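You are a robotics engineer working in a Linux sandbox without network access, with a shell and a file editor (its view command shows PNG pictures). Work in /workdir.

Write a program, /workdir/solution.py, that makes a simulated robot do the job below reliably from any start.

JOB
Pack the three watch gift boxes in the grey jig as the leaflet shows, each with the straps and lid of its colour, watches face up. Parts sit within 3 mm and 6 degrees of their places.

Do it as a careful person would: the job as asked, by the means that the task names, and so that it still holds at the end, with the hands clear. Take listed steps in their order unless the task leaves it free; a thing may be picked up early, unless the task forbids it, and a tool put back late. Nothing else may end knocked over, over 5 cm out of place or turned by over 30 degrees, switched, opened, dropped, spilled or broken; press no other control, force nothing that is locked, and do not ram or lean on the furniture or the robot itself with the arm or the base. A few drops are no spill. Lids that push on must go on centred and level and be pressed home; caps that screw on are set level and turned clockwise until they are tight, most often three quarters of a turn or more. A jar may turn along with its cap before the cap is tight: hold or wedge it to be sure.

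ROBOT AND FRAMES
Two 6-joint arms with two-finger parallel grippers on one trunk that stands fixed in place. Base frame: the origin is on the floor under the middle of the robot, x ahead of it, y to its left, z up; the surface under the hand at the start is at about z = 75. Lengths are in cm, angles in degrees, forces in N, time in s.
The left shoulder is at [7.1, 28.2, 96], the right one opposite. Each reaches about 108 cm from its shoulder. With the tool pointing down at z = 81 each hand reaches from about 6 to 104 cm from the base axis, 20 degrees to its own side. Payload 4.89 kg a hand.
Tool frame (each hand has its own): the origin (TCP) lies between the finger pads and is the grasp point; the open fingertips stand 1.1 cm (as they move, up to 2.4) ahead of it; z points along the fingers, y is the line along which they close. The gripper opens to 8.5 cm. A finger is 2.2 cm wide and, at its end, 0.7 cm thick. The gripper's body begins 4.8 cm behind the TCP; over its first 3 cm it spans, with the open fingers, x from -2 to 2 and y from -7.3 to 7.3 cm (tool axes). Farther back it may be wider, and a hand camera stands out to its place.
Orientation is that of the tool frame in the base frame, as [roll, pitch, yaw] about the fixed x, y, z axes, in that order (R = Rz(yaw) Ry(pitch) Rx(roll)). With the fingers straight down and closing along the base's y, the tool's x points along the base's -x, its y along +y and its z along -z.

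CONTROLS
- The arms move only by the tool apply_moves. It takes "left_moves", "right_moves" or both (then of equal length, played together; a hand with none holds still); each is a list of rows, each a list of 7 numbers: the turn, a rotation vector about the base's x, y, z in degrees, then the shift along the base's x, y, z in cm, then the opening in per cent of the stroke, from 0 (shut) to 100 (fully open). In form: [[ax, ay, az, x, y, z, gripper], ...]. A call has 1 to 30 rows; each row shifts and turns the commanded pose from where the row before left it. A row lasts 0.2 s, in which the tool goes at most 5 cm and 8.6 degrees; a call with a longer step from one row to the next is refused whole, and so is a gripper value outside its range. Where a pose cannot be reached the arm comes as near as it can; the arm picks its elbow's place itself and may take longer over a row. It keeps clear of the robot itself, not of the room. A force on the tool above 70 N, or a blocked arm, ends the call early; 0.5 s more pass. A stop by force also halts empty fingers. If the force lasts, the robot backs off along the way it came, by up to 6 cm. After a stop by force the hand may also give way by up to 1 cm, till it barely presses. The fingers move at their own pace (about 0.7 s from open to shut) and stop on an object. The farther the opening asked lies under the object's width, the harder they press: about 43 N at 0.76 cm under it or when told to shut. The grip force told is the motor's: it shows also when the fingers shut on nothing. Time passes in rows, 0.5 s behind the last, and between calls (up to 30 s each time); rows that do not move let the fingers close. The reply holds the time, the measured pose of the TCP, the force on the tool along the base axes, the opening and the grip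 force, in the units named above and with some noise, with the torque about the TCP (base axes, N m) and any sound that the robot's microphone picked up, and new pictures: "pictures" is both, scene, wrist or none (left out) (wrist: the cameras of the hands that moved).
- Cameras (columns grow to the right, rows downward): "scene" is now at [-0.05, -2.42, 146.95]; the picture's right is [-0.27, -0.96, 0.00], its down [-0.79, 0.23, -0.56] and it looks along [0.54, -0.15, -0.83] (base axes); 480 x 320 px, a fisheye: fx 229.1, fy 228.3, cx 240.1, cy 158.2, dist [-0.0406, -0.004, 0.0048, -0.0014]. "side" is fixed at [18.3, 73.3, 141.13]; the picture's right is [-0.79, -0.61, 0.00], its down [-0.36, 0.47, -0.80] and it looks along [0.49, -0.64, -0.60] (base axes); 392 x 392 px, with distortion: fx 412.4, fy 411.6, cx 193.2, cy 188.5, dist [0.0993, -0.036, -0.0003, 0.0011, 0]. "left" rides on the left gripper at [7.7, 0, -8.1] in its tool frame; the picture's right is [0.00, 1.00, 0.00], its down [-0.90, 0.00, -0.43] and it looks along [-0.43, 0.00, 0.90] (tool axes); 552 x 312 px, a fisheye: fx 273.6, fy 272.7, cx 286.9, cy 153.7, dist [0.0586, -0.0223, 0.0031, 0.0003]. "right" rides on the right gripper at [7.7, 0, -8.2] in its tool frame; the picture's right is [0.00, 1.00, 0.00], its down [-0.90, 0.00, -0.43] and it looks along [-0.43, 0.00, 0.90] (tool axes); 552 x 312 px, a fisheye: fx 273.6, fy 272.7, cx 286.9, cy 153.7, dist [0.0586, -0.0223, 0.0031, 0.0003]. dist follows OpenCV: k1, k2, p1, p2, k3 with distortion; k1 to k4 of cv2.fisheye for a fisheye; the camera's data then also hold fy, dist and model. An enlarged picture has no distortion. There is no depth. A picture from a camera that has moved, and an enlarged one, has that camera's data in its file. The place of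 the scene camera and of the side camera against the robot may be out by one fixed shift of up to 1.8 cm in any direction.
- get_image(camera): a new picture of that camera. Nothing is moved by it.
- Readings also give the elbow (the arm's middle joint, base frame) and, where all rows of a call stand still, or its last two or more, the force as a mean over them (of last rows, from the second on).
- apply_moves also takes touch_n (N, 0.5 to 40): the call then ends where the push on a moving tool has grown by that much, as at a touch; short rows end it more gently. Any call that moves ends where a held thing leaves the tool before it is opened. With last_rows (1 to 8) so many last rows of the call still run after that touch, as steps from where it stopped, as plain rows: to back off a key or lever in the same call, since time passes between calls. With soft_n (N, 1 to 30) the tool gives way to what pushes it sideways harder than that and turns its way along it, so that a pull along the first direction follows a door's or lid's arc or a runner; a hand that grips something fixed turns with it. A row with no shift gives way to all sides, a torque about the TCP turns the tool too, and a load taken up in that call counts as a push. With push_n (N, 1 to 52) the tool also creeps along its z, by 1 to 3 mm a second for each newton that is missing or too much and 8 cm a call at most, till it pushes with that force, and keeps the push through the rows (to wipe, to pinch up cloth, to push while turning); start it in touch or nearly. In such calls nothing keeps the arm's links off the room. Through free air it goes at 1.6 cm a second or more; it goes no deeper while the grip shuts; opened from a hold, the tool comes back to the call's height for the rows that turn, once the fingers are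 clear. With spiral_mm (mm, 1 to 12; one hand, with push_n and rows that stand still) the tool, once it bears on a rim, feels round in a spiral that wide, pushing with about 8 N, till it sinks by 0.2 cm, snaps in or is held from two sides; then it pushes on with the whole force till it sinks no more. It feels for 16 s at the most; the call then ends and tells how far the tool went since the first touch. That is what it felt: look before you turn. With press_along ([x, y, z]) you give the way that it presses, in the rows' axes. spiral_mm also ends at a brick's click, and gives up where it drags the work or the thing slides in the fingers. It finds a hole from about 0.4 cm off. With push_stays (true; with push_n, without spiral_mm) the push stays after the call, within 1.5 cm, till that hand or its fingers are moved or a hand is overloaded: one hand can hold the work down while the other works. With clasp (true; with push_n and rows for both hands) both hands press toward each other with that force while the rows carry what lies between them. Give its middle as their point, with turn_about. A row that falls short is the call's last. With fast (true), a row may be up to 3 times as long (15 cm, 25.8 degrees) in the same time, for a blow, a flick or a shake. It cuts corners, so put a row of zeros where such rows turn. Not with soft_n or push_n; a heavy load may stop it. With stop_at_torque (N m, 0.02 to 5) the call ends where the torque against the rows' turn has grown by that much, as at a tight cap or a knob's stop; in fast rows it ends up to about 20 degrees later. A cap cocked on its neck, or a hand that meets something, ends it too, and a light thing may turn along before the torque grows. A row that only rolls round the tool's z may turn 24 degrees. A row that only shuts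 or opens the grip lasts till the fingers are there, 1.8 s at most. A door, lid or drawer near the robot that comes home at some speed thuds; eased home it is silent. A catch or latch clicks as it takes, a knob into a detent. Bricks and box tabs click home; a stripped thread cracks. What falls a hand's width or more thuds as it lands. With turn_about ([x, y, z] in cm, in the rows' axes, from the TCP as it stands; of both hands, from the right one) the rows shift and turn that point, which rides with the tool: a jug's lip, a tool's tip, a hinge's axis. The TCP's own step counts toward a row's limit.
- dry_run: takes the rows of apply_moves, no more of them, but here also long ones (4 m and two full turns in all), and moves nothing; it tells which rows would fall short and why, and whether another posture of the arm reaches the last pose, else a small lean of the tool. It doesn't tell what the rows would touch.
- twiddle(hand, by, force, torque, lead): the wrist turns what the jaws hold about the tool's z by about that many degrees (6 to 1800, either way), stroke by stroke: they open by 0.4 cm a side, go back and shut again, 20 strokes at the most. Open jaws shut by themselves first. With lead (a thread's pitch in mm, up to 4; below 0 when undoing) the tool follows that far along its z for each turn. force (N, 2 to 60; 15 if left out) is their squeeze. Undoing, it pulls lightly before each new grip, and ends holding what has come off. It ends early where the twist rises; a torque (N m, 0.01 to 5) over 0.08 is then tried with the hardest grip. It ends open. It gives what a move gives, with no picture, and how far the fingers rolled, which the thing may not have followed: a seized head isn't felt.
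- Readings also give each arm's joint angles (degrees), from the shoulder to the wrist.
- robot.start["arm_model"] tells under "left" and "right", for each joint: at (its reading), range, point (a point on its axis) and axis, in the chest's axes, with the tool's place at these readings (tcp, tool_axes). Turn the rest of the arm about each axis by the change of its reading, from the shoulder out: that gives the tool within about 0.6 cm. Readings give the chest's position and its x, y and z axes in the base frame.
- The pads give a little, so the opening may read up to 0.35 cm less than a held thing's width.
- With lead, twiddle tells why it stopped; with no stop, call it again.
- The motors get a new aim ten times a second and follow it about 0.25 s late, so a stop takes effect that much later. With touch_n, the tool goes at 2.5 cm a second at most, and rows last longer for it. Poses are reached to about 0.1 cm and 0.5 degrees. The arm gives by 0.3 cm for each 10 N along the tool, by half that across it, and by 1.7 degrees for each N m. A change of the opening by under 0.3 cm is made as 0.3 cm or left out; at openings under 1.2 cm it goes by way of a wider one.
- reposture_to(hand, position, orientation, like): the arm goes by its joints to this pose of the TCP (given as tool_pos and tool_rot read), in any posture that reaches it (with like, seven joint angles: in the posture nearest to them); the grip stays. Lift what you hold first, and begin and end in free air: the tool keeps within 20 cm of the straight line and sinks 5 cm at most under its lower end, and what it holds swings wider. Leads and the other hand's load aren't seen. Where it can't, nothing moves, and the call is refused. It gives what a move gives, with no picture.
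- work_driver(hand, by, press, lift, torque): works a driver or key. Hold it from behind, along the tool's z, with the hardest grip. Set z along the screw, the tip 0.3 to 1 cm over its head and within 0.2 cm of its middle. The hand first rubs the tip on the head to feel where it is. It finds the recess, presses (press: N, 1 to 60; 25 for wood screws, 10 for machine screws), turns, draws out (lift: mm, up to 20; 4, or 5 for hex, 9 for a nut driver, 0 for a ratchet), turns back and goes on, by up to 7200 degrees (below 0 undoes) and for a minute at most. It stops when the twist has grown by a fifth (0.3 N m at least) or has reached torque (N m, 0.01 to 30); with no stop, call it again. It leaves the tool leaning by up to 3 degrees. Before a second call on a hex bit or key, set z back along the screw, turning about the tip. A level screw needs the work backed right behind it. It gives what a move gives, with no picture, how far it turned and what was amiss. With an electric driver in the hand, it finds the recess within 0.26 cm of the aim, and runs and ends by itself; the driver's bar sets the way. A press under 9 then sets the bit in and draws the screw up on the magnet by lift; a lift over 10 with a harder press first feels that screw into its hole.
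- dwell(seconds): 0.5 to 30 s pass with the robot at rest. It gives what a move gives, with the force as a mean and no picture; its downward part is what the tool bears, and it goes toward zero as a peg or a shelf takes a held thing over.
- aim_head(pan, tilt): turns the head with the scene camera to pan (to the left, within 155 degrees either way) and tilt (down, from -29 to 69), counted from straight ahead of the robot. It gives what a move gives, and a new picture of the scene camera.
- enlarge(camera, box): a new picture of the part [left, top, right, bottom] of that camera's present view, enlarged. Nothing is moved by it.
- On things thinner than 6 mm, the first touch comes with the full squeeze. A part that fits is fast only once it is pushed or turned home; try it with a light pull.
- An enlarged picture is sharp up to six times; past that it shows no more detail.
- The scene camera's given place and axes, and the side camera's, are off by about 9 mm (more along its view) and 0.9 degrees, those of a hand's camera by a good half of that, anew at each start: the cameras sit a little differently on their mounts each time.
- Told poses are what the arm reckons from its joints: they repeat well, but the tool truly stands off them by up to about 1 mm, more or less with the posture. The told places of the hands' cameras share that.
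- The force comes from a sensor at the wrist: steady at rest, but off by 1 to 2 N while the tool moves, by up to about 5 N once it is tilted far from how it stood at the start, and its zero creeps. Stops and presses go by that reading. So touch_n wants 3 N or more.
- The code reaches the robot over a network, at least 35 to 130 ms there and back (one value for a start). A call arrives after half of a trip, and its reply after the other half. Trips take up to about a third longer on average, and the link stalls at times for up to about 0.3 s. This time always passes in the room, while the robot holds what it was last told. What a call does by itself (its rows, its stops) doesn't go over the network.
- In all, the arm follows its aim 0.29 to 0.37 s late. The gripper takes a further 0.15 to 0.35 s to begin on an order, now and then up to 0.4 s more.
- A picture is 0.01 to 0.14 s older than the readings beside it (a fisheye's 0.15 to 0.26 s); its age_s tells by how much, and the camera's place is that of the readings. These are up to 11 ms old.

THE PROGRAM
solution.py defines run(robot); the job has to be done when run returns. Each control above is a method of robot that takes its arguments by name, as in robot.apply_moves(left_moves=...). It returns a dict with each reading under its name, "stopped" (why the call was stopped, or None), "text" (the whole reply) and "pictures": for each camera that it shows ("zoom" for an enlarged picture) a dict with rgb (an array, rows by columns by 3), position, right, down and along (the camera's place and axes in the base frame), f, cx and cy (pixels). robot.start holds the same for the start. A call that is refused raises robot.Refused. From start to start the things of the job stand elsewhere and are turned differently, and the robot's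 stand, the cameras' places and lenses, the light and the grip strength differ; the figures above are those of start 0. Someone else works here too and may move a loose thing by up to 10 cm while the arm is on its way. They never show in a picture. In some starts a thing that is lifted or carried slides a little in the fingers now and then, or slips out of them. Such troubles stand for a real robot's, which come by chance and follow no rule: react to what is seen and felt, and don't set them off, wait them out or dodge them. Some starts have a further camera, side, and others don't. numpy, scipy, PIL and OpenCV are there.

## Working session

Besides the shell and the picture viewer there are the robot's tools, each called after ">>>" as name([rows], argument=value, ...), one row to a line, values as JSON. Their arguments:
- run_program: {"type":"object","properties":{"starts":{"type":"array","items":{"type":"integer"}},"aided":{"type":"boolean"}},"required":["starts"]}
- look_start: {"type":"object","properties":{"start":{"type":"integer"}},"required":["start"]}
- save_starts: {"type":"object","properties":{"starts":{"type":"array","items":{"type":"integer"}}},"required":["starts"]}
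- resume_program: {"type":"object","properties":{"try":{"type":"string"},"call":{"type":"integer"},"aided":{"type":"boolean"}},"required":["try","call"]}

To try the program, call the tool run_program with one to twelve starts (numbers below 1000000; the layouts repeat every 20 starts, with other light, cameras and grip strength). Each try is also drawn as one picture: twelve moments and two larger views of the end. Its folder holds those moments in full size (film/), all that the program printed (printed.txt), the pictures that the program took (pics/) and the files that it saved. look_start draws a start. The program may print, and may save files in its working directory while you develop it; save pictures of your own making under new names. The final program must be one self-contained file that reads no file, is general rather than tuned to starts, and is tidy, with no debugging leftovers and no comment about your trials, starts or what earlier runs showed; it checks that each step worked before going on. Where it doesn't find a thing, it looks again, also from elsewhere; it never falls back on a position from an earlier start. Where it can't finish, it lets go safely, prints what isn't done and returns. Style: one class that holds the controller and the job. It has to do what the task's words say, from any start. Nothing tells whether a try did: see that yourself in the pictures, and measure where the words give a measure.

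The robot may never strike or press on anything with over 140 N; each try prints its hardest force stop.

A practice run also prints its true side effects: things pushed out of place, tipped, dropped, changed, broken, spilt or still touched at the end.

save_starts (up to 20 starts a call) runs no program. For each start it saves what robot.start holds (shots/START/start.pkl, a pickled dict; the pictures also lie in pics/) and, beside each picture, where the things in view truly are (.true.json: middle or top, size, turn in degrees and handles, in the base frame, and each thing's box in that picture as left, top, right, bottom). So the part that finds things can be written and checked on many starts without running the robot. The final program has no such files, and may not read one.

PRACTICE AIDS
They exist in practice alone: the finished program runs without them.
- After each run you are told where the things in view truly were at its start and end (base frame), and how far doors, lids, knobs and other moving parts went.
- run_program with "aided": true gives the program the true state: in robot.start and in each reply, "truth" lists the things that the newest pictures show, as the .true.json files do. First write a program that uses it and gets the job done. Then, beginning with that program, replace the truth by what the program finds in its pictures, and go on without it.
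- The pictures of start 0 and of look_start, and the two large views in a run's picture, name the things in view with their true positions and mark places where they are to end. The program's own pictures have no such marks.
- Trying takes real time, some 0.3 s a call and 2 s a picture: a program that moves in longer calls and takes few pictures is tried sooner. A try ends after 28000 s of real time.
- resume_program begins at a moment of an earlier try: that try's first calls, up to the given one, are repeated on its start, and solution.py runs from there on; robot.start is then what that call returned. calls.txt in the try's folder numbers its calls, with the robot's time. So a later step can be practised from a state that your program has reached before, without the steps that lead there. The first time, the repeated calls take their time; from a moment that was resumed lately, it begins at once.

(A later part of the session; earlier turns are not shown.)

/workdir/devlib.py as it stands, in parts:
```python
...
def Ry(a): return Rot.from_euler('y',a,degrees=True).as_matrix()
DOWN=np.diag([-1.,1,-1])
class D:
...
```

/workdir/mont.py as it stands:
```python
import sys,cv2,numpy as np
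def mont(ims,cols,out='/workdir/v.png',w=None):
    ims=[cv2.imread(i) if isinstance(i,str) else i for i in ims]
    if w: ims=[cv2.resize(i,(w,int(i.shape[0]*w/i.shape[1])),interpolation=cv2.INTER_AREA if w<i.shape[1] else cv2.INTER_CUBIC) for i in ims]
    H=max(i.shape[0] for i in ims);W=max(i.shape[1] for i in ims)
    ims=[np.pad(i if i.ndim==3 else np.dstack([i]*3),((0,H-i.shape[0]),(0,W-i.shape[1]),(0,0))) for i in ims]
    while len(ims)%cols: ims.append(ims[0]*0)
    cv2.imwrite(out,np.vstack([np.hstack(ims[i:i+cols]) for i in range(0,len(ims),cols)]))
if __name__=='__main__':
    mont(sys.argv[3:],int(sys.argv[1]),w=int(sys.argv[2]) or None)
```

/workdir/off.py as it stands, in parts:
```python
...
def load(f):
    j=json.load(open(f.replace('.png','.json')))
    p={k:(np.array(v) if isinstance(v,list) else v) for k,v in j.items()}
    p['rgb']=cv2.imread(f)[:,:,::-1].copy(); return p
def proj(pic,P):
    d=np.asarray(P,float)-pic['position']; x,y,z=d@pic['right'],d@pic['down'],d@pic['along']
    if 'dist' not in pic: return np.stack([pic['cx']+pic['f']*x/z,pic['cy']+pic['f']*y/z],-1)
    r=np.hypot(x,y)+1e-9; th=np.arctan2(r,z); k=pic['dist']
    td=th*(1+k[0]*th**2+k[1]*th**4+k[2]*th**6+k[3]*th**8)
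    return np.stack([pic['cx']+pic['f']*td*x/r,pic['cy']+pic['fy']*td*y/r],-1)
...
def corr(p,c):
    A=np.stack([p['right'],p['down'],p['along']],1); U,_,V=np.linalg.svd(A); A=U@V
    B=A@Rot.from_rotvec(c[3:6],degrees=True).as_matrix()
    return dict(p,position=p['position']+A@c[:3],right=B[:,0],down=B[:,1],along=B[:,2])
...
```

View /workdir/v.png

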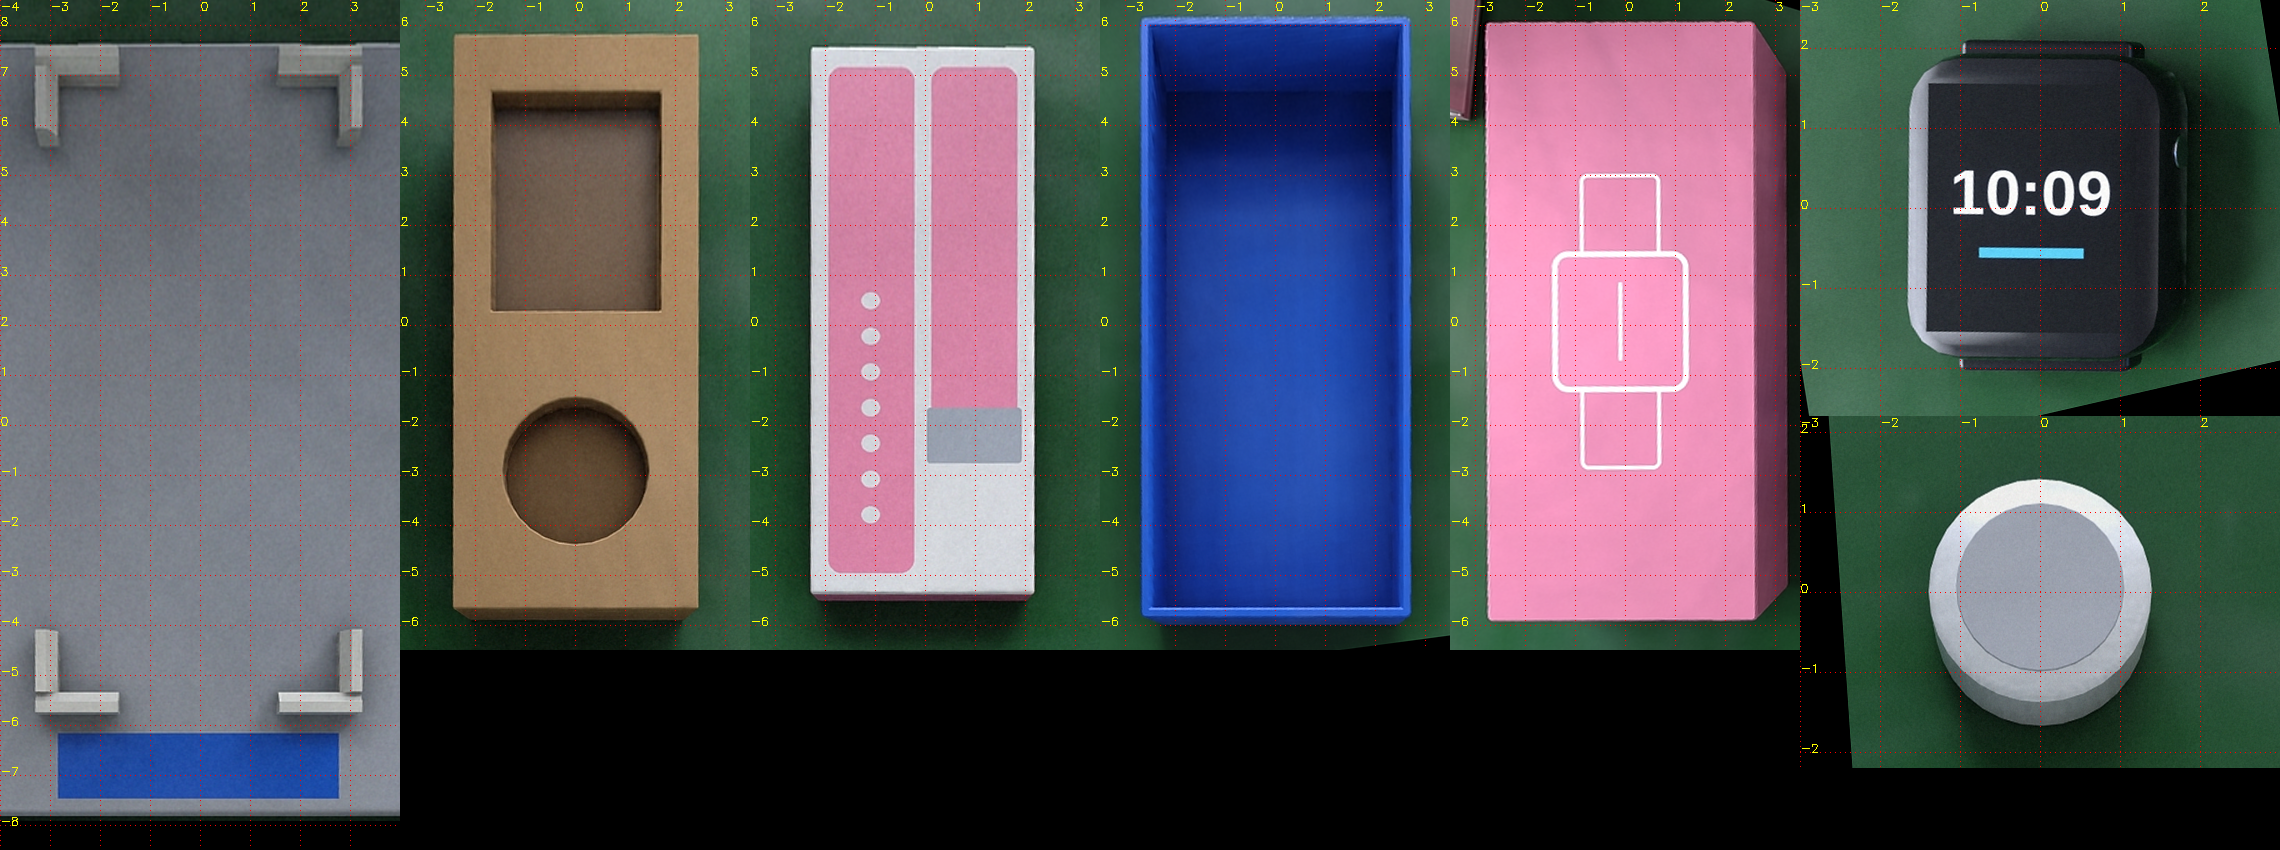

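```bash
cd /workdir
cat > body.py <<'E'
def both(d,L,Rr,R):
    rows={}
    n=1
    for h,p in(('left',L),('right',Rr)):
        dd=np.array(p)-d.p[h]; rv=Rot.from_matrix(R@d.R[h].T).as_rotvec(degrees=True)
        n=max(n,int(np.ceil(np.linalg.norm(dd)/4.8)),int(np.ceil(np.linalg.norm(rv)/8.4))); rows[h]=np.r_[rv,dd]; d.p[h]=np.array(p,float); d.R[h]=R
    r=d.r.apply_moves(**{h+'_moves':[[*map(float,v/n),100]]*n+[[0,0,0,0,0,0,100]]*2 for h,v in rows.items()})
    err=[np.round(np.array(r[h+'_tool_pos'])-d.p[h],1).tolist() for h in rows]
    if r['stopped'] or np.abs(err).max()>.3: print(L,Rr,err,r['stopped'])
def run(robot):
    d=D(robot)
    both(d,[*d.p['left'][:2],106],[*d.p['right'][:2],106],DOWN)
    T=Ry(20)@DOWN
    for x,(a,b) in [(50,(16,-48)),(72,(16,-48)),(92,(16,-48)),(92,(48,-16)),(72,(48,-16)),(50,(48,-16))]:
        both(d,[x,a,106],[x,b,106],T)
        for h in('left','right'): robot.enlarge(camera=h,box=[131,0,443,312])
E
cat devlib.py body.py > solution.py
```

```text
(no output)
```

>>> run_program(starts=[20,21,22])

```text
start 20: the program ran to its end; ended at 15 s after 19 calls; force stops 0; side effects: none; picture: runs/007_start20/film.png
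truly, at the start (base frame, cm): black box bottom middle [63.6, 42.4, 75.9], turned -111.0 degrees; black strap pack middle [59.5, -48.5, 75.5], turned 30.0 degrees; brown box inlay middle [82.5, -24.1, 76.0], turned -180.0 degrees; finished smartwatch middle [53.6, -7.9, 75.6], turned -116.0 degrees; round white charger middle [71.1, -27.1, 75.5], turned -154.0 degrees; black box lid middle [89.3, 36.0, 76.2], turned -172.0 degrees; pink box bottom middle [53.6, 28.4, 75.9], turned 50.0 degrees; pink strap pack middle [52.4, -26.0, 75.5], turned 175.0 degrees; brown box inlay middle [78.1, -36.3, 76.0], turned -74.0 degrees; finished smartwatch middle [50.9, -15.6, 75.6], turned 8.0 degrees; round white charger middle [59.4, -2.1, 75.5], turned -24.0 degrees; pink box lid middle [72.1, 16.3, 76.2], turned -76.0 degrees; blue box bottom middle [55.7, 17.4, 75.9], turned -96.0 degrees; blue strap pack middle [62.1, -30.6, 75.5], turned 160.0 degrees; brown box inlay middle [81.5, -50.0, 76.0], turned -155.0 degrees; finished smartwatch middle [86.7, -2.8, 75.6], turned -94.0 degrees
truly, at the end (base frame, cm): black box bottom middle [63.6, 42.4, 75.9], turned -111.0 degrees; black strap pack middle [59.5, -48.5, 75.5], turned 30.0 degrees; brown box inlay middle [82.5, -24.1, 76.0], turned -180.0 degrees; finished smartwatch middle [53.6, -7.9, 75.6], turned -116.0 degrees; round white charger middle [71.1, -27.1, 75.5], turned -154.0 degrees; black box lid middle [89.3, 36.0, 76.2], turned -172.0 degrees; pink box bottom middle [53.6, 28.4, 75.9], turned 50.0 degrees; pink strap pack middle [52.4, -26.0, 75.5], turned 175.0 degrees; brown box inlay middle [78.1, -36.3, 76.0], turned -74.0 degrees; finished smartwatch middle [50.9, -15.6, 75.6], turned 8.0 degrees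; round white charger middle [59.4, -2.1, 75.5], turned -24.0 degrees; pink box lid middle [72.1, 16.3, 76.2], turned -76.0 degrees; blue box bottom middle [55.7, 17.4, 75.9], turned -96.0 degrees; blue strap pack middle [62.1, -30.6, 75.5], turned 160.0 degrees; brown box inlay middle [81.5, -50.0, 76.0], turned -155.0 degrees; finished smartwatch middle [86.7, -2.8, 75.6], turned -94.0 degrees
[92, 16, 106] [92, -48, 106] [[-14.5, 0.1, -0.1], [-12.0, 0.0, 0.0]] None
[92, 48, 106] [92, -16, 106] [[-14.6, -4.5, -0.0], [-12.1, -9.1, -0.1]] None
[72, 48, 106] [72, -16, 106] [[-14.6, -4.5, 0.0], [-12.1, -9.2, -0.1]] None
[50, 48, 106] [50, -16, 106] [[-14.6, -4.6, -0.1], [-12.1, -9.1, -0.1]] None

start 21: the program ran to its end; ended at 16 s after 19 calls; force stops 0; side effects: none; picture: runs/007_start21/film.png
truly, at the start (base frame, cm): black box bottom middle [45.1, 31.8, 75.9], turned -89.0 degrees; black strap pack middle [57.0, -42.3, 75.5], turned -150.0 degrees; brown box inlay middle [69.3, -20.6, 76.0], turned 124.0 degrees; finished smartwatch middle [59.9, 23.2, 75.6], turned -140.0 degrees; round white charger middle [42.5, 7.4, 75.5], turned -159.0 degrees; black box lid middle [81.1, 37.8, 76.2], turned -78.0 degrees; pink box bottom middle [49.7, 45.6, 75.9], turned -85.0 degrees; pink strap pack middle [44.8, -23.4, 75.5], turned -89.0 degrees; brown box inlay middle [65.9, -30.3, 76.0], turned -91.0 degrees; finished smartwatch middle [41.6, -14.3, 75.6], turned -41.0 degrees; round white charger middle [48.4, 6.5, 75.5], turned 102.0 degrees; pink box lid middle [73.8, 17.0, 76.2], turned -173.0 degrees; blue box bottom middle [48.0, 20.2, 75.9], turned -97.0 degrees; blue strap pack middle [46.1, -31.5, 75.5], turned -84.0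 degrees; brown box inlay middle [78.8, -41.0, 76.0], turned 141.0 degrees; finished smartwatch middle [47.9, -4.3, 75.6], turned 171.0 degrees
truly, at the end (base frame, cm): black box bottom middle [45.1, 31.8, 75.9], turned -89.0 degrees; black strap pack middle [57.0, -42.3, 75.5], turned -150.0 degrees; brown box inlay middle [69.3, -20.6, 76.0], turned 124.0 degrees; finished smartwatch middle [59.9, 23.2, 75.6], turned -140.0 degrees; round white charger middle [42.5, 7.4, 75.5], turned -159.0 degrees; black box lid middle [81.1, 37.8, 76.2], turned -78.0 degrees; pink box bottom middle [49.7, 45.6, 75.9], turned -85.0 degrees; pink strap pack middle [44.8, -23.4, 75.5], turned -89.0 degrees; brown box inlay middle [65.9, -30.3, 76.0], turned -91.0 degrees; finished smartwatch middle [41.6, -14.3, 75.6], turned -41.0 degrees; round white charger middle [48.4, 6.5, 75.5], turned 102.0 degrees; pink box lid middle [73.8, 17.0, 76.2], turned -173.0 degrees; blue box bottom middle [48.0, 20.2, 75.9], turned -97.0 degrees; blue strap pack middle [46.1, -31.5, 75.5], turned -84.0 degrees; brown box inlay middle [78.8, -41.0, 76.0], turned 141.0 degrees; finished smartwatch middle [47.9, -4.3, 75.6], turned 171.0 degrees
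[92, 16, 106] [92, -48, 106] [[-14.5, 0.1, -0.1], [-12.0, 0.0, 0.0]] None
[92, 48, 106] [92, -16, 106] [[-14.5, -4.5, -0.0], [-12.2, -9.1, -0.1]] None
[72, 48, 106] [72, -16, 106] [[-14.5, -4.5, -0.1], [-12.2, -9.2, -0.1]] None
[50, 48, 106] [50, -16, 106] [[-14.5, -4.6, -0.1], [-12.2, -9.2, -0.1]] None

start 22: the program ran to its end; ended at 15 s after 19 calls; force stops 0; side effects: none; picture: runs/007_start22/film.png
truly, at the start (base frame, cm): black box bottom middle [47.1, 26.0, 75.9], turned -112.0 degrees; black strap pack middle [46.1, -46.8, 75.5], turned -60.0 degrees; brown box inlay middle [75.1, -26.8, 76.0], turned -7.0 degrees; finished smartwatch middle [46.6, 2.1, 75.6], turned 3.0 degrees; round white charger middle [49.7, -17.4, 75.5], turned -25.0 degrees; black box lid middle [79.1, 32.1, 76.2], turned -92.0 degrees; pink box bottom middle [52.8, 43.6, 75.9], turned 81.0 degrees; pink strap pack middle [59.2, -26.9, 75.5], turned 72.0 degrees; brown box inlay middle [64.5, -36.3, 76.0], turned -90.0 degrees; finished smartwatch middle [71.7, -12.5, 75.6], turned -90.0 degrees; round white charger middle [40.9, 2.5, 75.5], turned -136.0 degrees; pink box lid middle [72.3, 12.5, 76.2], turned -171.0 degrees; blue box bottom middle [44.9, 11.1, 75.9], turned 71.0 degrees; blue strap pack middle [42.6, -33.2, 75.5], turned -158.0 degrees; brown box inlay middle [81.8, -44.7, 76.0], turned -144.0 degrees; finished smartwatch middle [46.9, -8.0, 75.6], turned -111.0 degrees
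truly, at the end (base frame, cm): black box bottom middle [47.1, 26.0, 75.9], turned -112.0 degrees; black strap pack middle [46.1, -46.8, 75.5], turned -60.0 degrees; brown box inlay middle [75.1, -26.8, 76.0], turned -7.0 degrees; finished smartwatch middle [46.6, 2.1, 75.6], turned 3.0 degrees; round white charger middle [49.7, -17.4, 75.5], turned -25.0 degrees; black box lid middle [79.1, 32.1, 76.2], turned -92.0 degrees; pink box bottom middle [52.8, 43.6, 75.9], turned 81.0 degrees; pink strap pack middle [59.2, -26.9, 75.5], turned 72.0 degrees; brown box inlay middle [64.5, -36.3, 76.0], turned -90.0 degrees; finished smartwatch middle [71.7, -12.5, 75.6], turned -90.0 degrees; round white charger middle [40.9, 2.5, 75.5], turned -136.0 degrees; pink box lid middle [72.3, 12.5, 76.2], turned -171.0 degrees; blue box bottom middle [44.9, 11.1, 75.9], turned 71.0 degrees; blue strap pack middle [42.6, -33.2, 75.5], turned -158.0 degrees; brown box inlay middle [81.8, -44.7, 76.0], turned -144.0 degrees; finished smartwatch middle [46.9, -8.0, 75.6], turned -111.0 degrees
[92, 16, 106] [92, -48, 106] [[-14.5, 0.0, -0.0], [-12.0, 0.0, 0.0]] None
[92, 48, 106] [92, -16, 106] [[-14.5, -4.6, -0.0], [-12.1, -9.1, -0.1]] None
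[72, 48, 106] [72, -16, 106] [[-14.6, -4.6, -0.1], [-12.1, -9.2, -0.2]] None
[50, 48, 106] [50, -16, 106] [[-14.6, -4.5, -0.1], [-12.1, -9.1, -0.1]] None
```

```bash
cd /workdir; ls runs; python3 -c "
from off import *
f=sorted(glob.glob('runs/*_start20/pics/*zoom.png'));mont(f,4,w=400)"
```

```text
002_start1
003_start1
004_start1
005_start1
006_start1
007_start20
007_start21
007_start22
```

View /workdir/v.png

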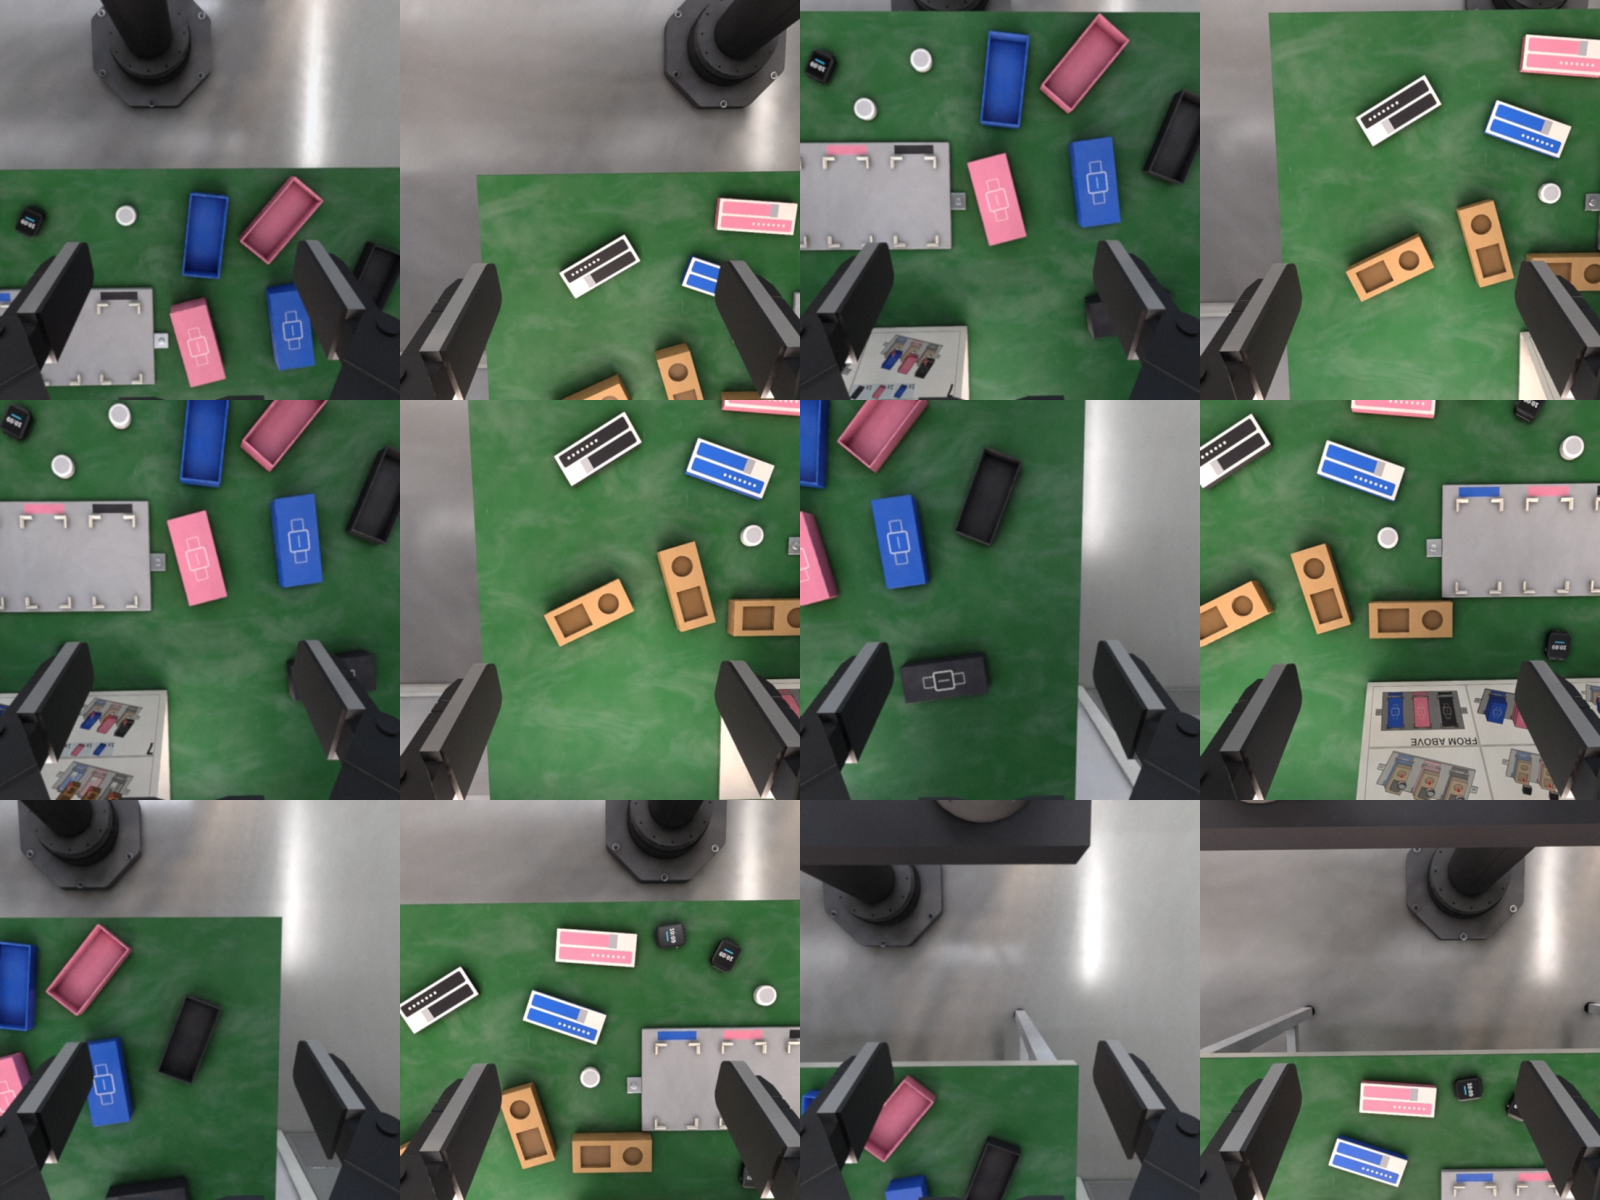

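```bash
cd /workdir; python3 -c "
from off import *
a=cv2.imread('runs/004_start1/pics/003_right.png');b=cv2.imread('runs/003_start1/pics/001_zoom.png');c=cv2.imread('shots/1/pics/000_side.png')
d=cv2.imread(sorted(glob.glob('runs/007_start21/pics/*zoom.png'))[4]);e=cv2.imread(sorted(glob.glob('runs/007_start21/pics/*zoom.png'))[7])
mont([a,b,cv2.resize(c[0:276,0:276],None,fx=2,fy=2,interpolation=cv2.INTER_CUBIC),d,e],3)"
```

```text
(no output)
```

View /workdir/v.png

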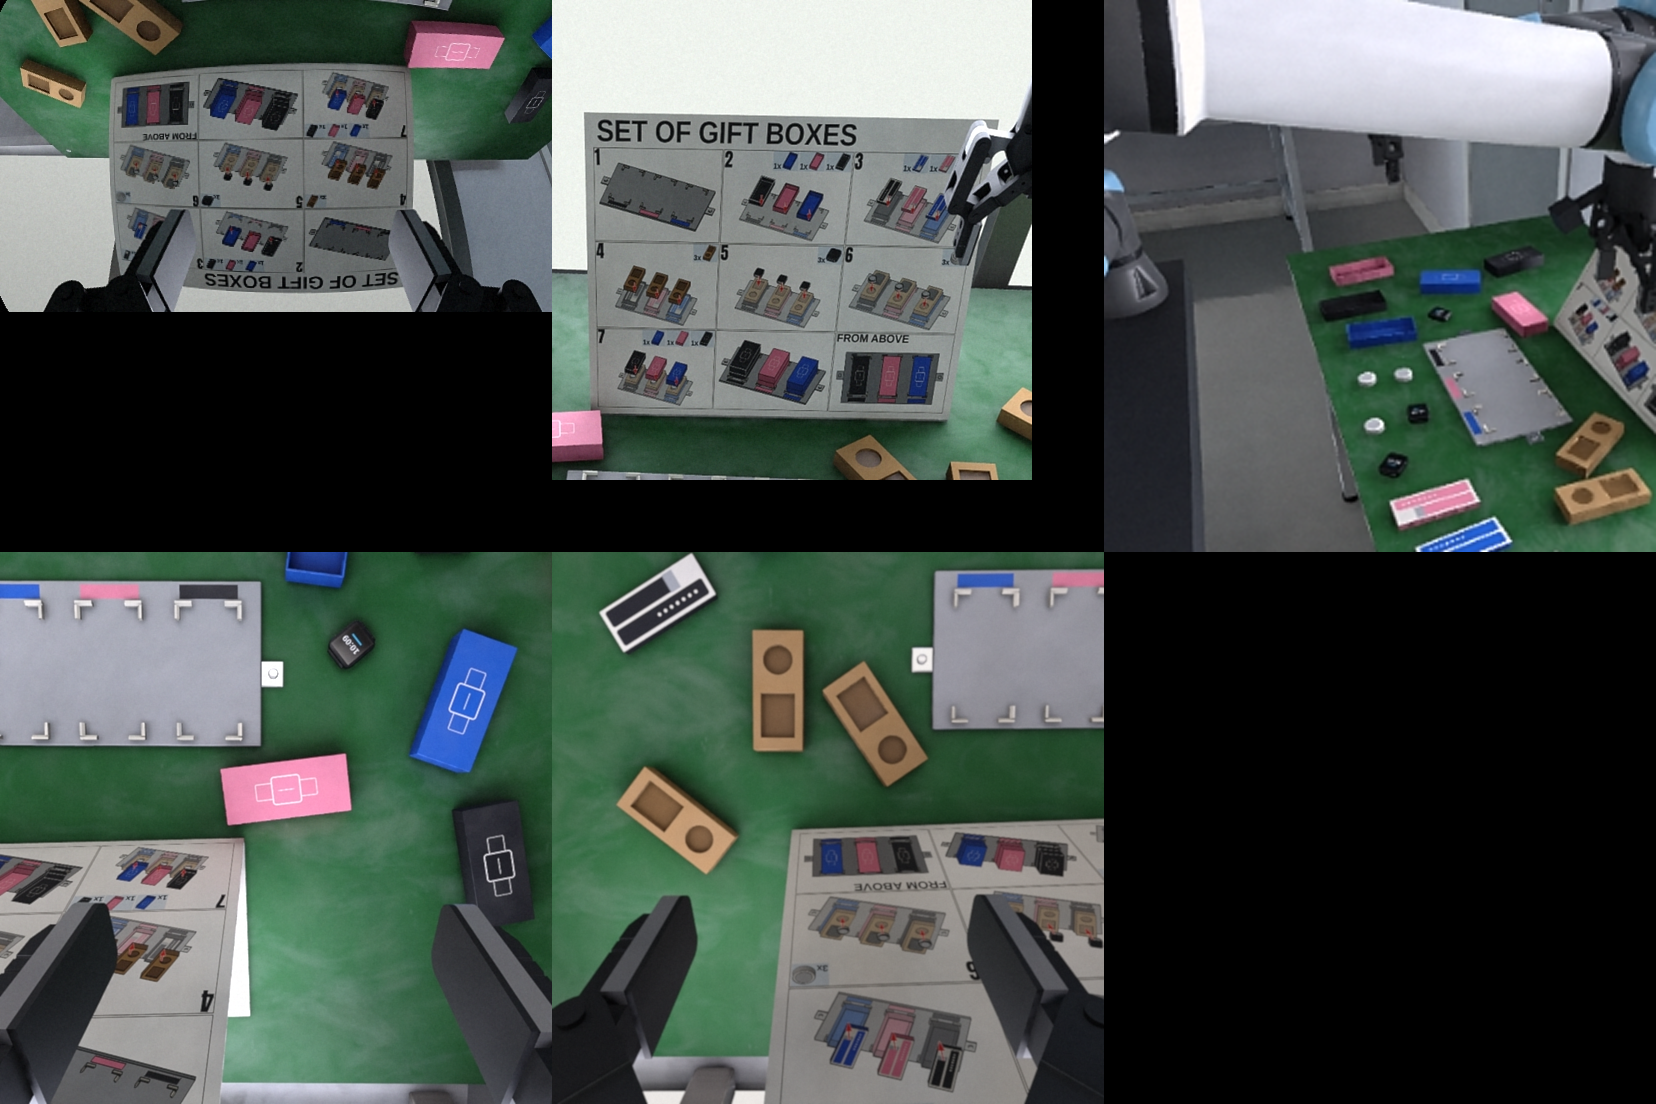

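```bash
cd /workdir; python3 -c "
from off import *
import pickle
from scipy.optimize import least_squares
j,c0,c1,g,dj=pickle.load(open('cal0.pkl','rb'))
a=corr(load('runs/004_start1/pics/003_right.png'),c0);b=load('runs/003_start1/pics/001_zoom.png')
f=sorted(glob.glob('runs/007_start21/pics/*zoom.png'));d=load(f[4]);e=load(f[7])
def pts(x):
    cx,cy,yaw,W,H,lean=x
    R=Rot.from_euler('z',yaw,degrees=True).as_matrix();l=np.radians(lean)
    L=np.array([[0,W/2,0.3],[0,-W/2,0.3],[H*np.sin(l),W/2,H*np.cos(l)],[H*np.sin(l),-W/2,H*np.cos(l)]])
    return L@R.T+[cx,cy,75]
def res(x):
    P=pts(x); B=dict(b,position=b['position']+x2(x))
    return None
def res(v):
    P=pts(v[:6]); B=corr(b,np.r_[v[6:9],0,0,0])
    r=[proj(a,P[0])-[409,68],proj(a,P[1])-[111,77],proj(B,P[0])-[41,412],proj(B,P[1])-[394,421],proj(B,P[2])-[32,113],proj(B,P[3])-[447,120],(proj(d,P[0])-[243,286])*.3,(proj(e,P[1])-[240,277])*.3,v[6:9]*.5]
    t=proj(a,(P[2]+P[3])/2); r.append([t[1]-293])
    return np.concatenate(r)
s=least_squares(res,[78,-7,0,42,29.7,20,0,0,0]);print(s.x.round(2),s.fun.round(1),pts(s.x[:6]).round(1))
def ray(p,u,z):
    v=p['along']+p['right']*(u[0]-p['cx'])/p['f']+p['down']*(u[1]-p['cy'])/p['f'];return p['position']+v*(z-p['position'][2])/v[2]
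print(ray(d,(250,464),75.2))
"
```

```text
[79.44 -8.16  0.71 41.85 30.45 28.86 -0.72 -2.12 -0.43] [-0.3 -0.1  0.6 -0.7 -1.   0.6  0.4 -0.8  0.7  0.3 -0.2 -0.1  0.1  1.2
 -0.7 -0.8 -0.4 -1.1 -0.2  0.4] [[ 79.2  12.8  75.3]
 [ 79.7 -29.1  75.3]
 [ 93.9  12.9 101.7]
 [ 94.4 -28.9 101.7]]
[98.7456197 13.3288451 75.2      ]
```

```bash
cd /workdir
cat > col.py <<'E'
from off import *
S={}
for s in range(20):
  for c in('left','right'):
    p=load(f'shots/{s}/pics/000_{c}.png'); im=cv2.GaussianBlur(p['rgb'],(0,0),1).astype(float)
    for t in json.load(open(f'shots/{s}/pics/000_{c}.true.json'))['things']:
        n=t['name'].split(); a=np.radians(t['yaw']); R=np.array([[np.cos(a),-np.sin(a)],[np.sin(a),np.cos(a)]])
        def get(k,q,z):
            u=proj(p,[*(t['centre'][:2]+R@q),z])
            if 100<u[0]<470 and 3<u[1]<195: S.setdefault(k,[]).append(im[int(u[1]),int(u[0])])
        z=t['foot_top_z'][1]
        if n[-1]=='lid': get(n[0]+'lid',[0,4.3],z);get(n[0]+'lid',[0,-4.3],z)
        if n[-1]=='bottom': get(n[0]+'bot',[0,2],z);get(n[0]+'bot',[0,-2],z)
        if n[-1]=='inlay': get('brown',[0,2.4],z);get('brown',[0,-.6],z)
        if n[-1]=='charger': get('white',[0,0],z)
        if n[-1]=='smartwatch': get('watch',[0,0.8],z)
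        if n[-1]=='pack': get('white',[1,-4.2],z)
        if n[-1] in('lid','charger'): get('green',[4.2,0],75); get('green',[-4.2,0],75)
np.set_printoptions(precision=2,suppress=True,linewidth=170)
for k,v in sorted(S.items()):
    v=np.array(v); l=np.log(v+8); pc=[1,5,50,95,99]
    print(k.ljust(9),len(v),'max',np.percentile(v.max(1),pc).round(),'r-g',np.percentile(l[:,0]-l[:,1],pc),'b-g',np.percentile(l[:,2]-l[:,1],pc))
E
python3 col.py; python3 -c "
from off import *
mont([f'shots/{s}/pics/000_{c}.png' for s,c in zip(range(2,20),['left','right']*9)][:16],4,w=420)"
```

```text
blackbot  29 max [27. 28. 41. 61. 66.] r-g [-0.05 -0.04  0.    0.08  0.1 ] b-g [-0.04 -0.03  0.05  0.13  0.15]
blacklid  12 max [40. 42. 56. 70. 72.] r-g [-0.05 -0.05  0.02  0.05  0.05] b-g [-0.02 -0.02  0.03  0.11  0.12]
bluebot   28 max [120. 126. 166. 234. 254.] r-g [-0.66 -0.63 -0.52 -0.39 -0.34] b-g [0.58 0.58 0.65 0.76 0.78]
brown     75 max [ 86.  94. 147. 241. 254.] r-g [0.13 0.17 0.23 0.3  0.34] b-g [-0.47 -0.45 -0.36 -0.22 -0.18]
green     98 max [ 41.  56.  91. 142. 190.] r-g [-0.69 -0.64 -0.47 -0.11  0.31] b-g [-0.55 -0.51 -0.4  -0.06  0.12]
pinkbot   30 max [138. 141. 166. 208. 225.] r-g [0.46 0.47 0.54 0.58 0.58] b-g [0.12 0.13 0.18 0.24 0.24]
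pinklid   21 max [188. 190. 246. 255. 255.] r-g [0.21 0.25 0.46 0.53 0.53] b-g [0.08 0.08 0.14 0.2  0.2 ]
watch     42 max [ 15.  17.  41. 127. 163.] r-g [-0.27 -0.14  0.    0.06  0.07] b-g [-0.24 -0.08  0.02  0.06  0.09]
white     68 max [161. 174. 230. 255. 255.] r-g [-0.04 -0.03  0.    0.04  0.06] b-g [-0.06 -0.05  0.    0.06  0.08]
```

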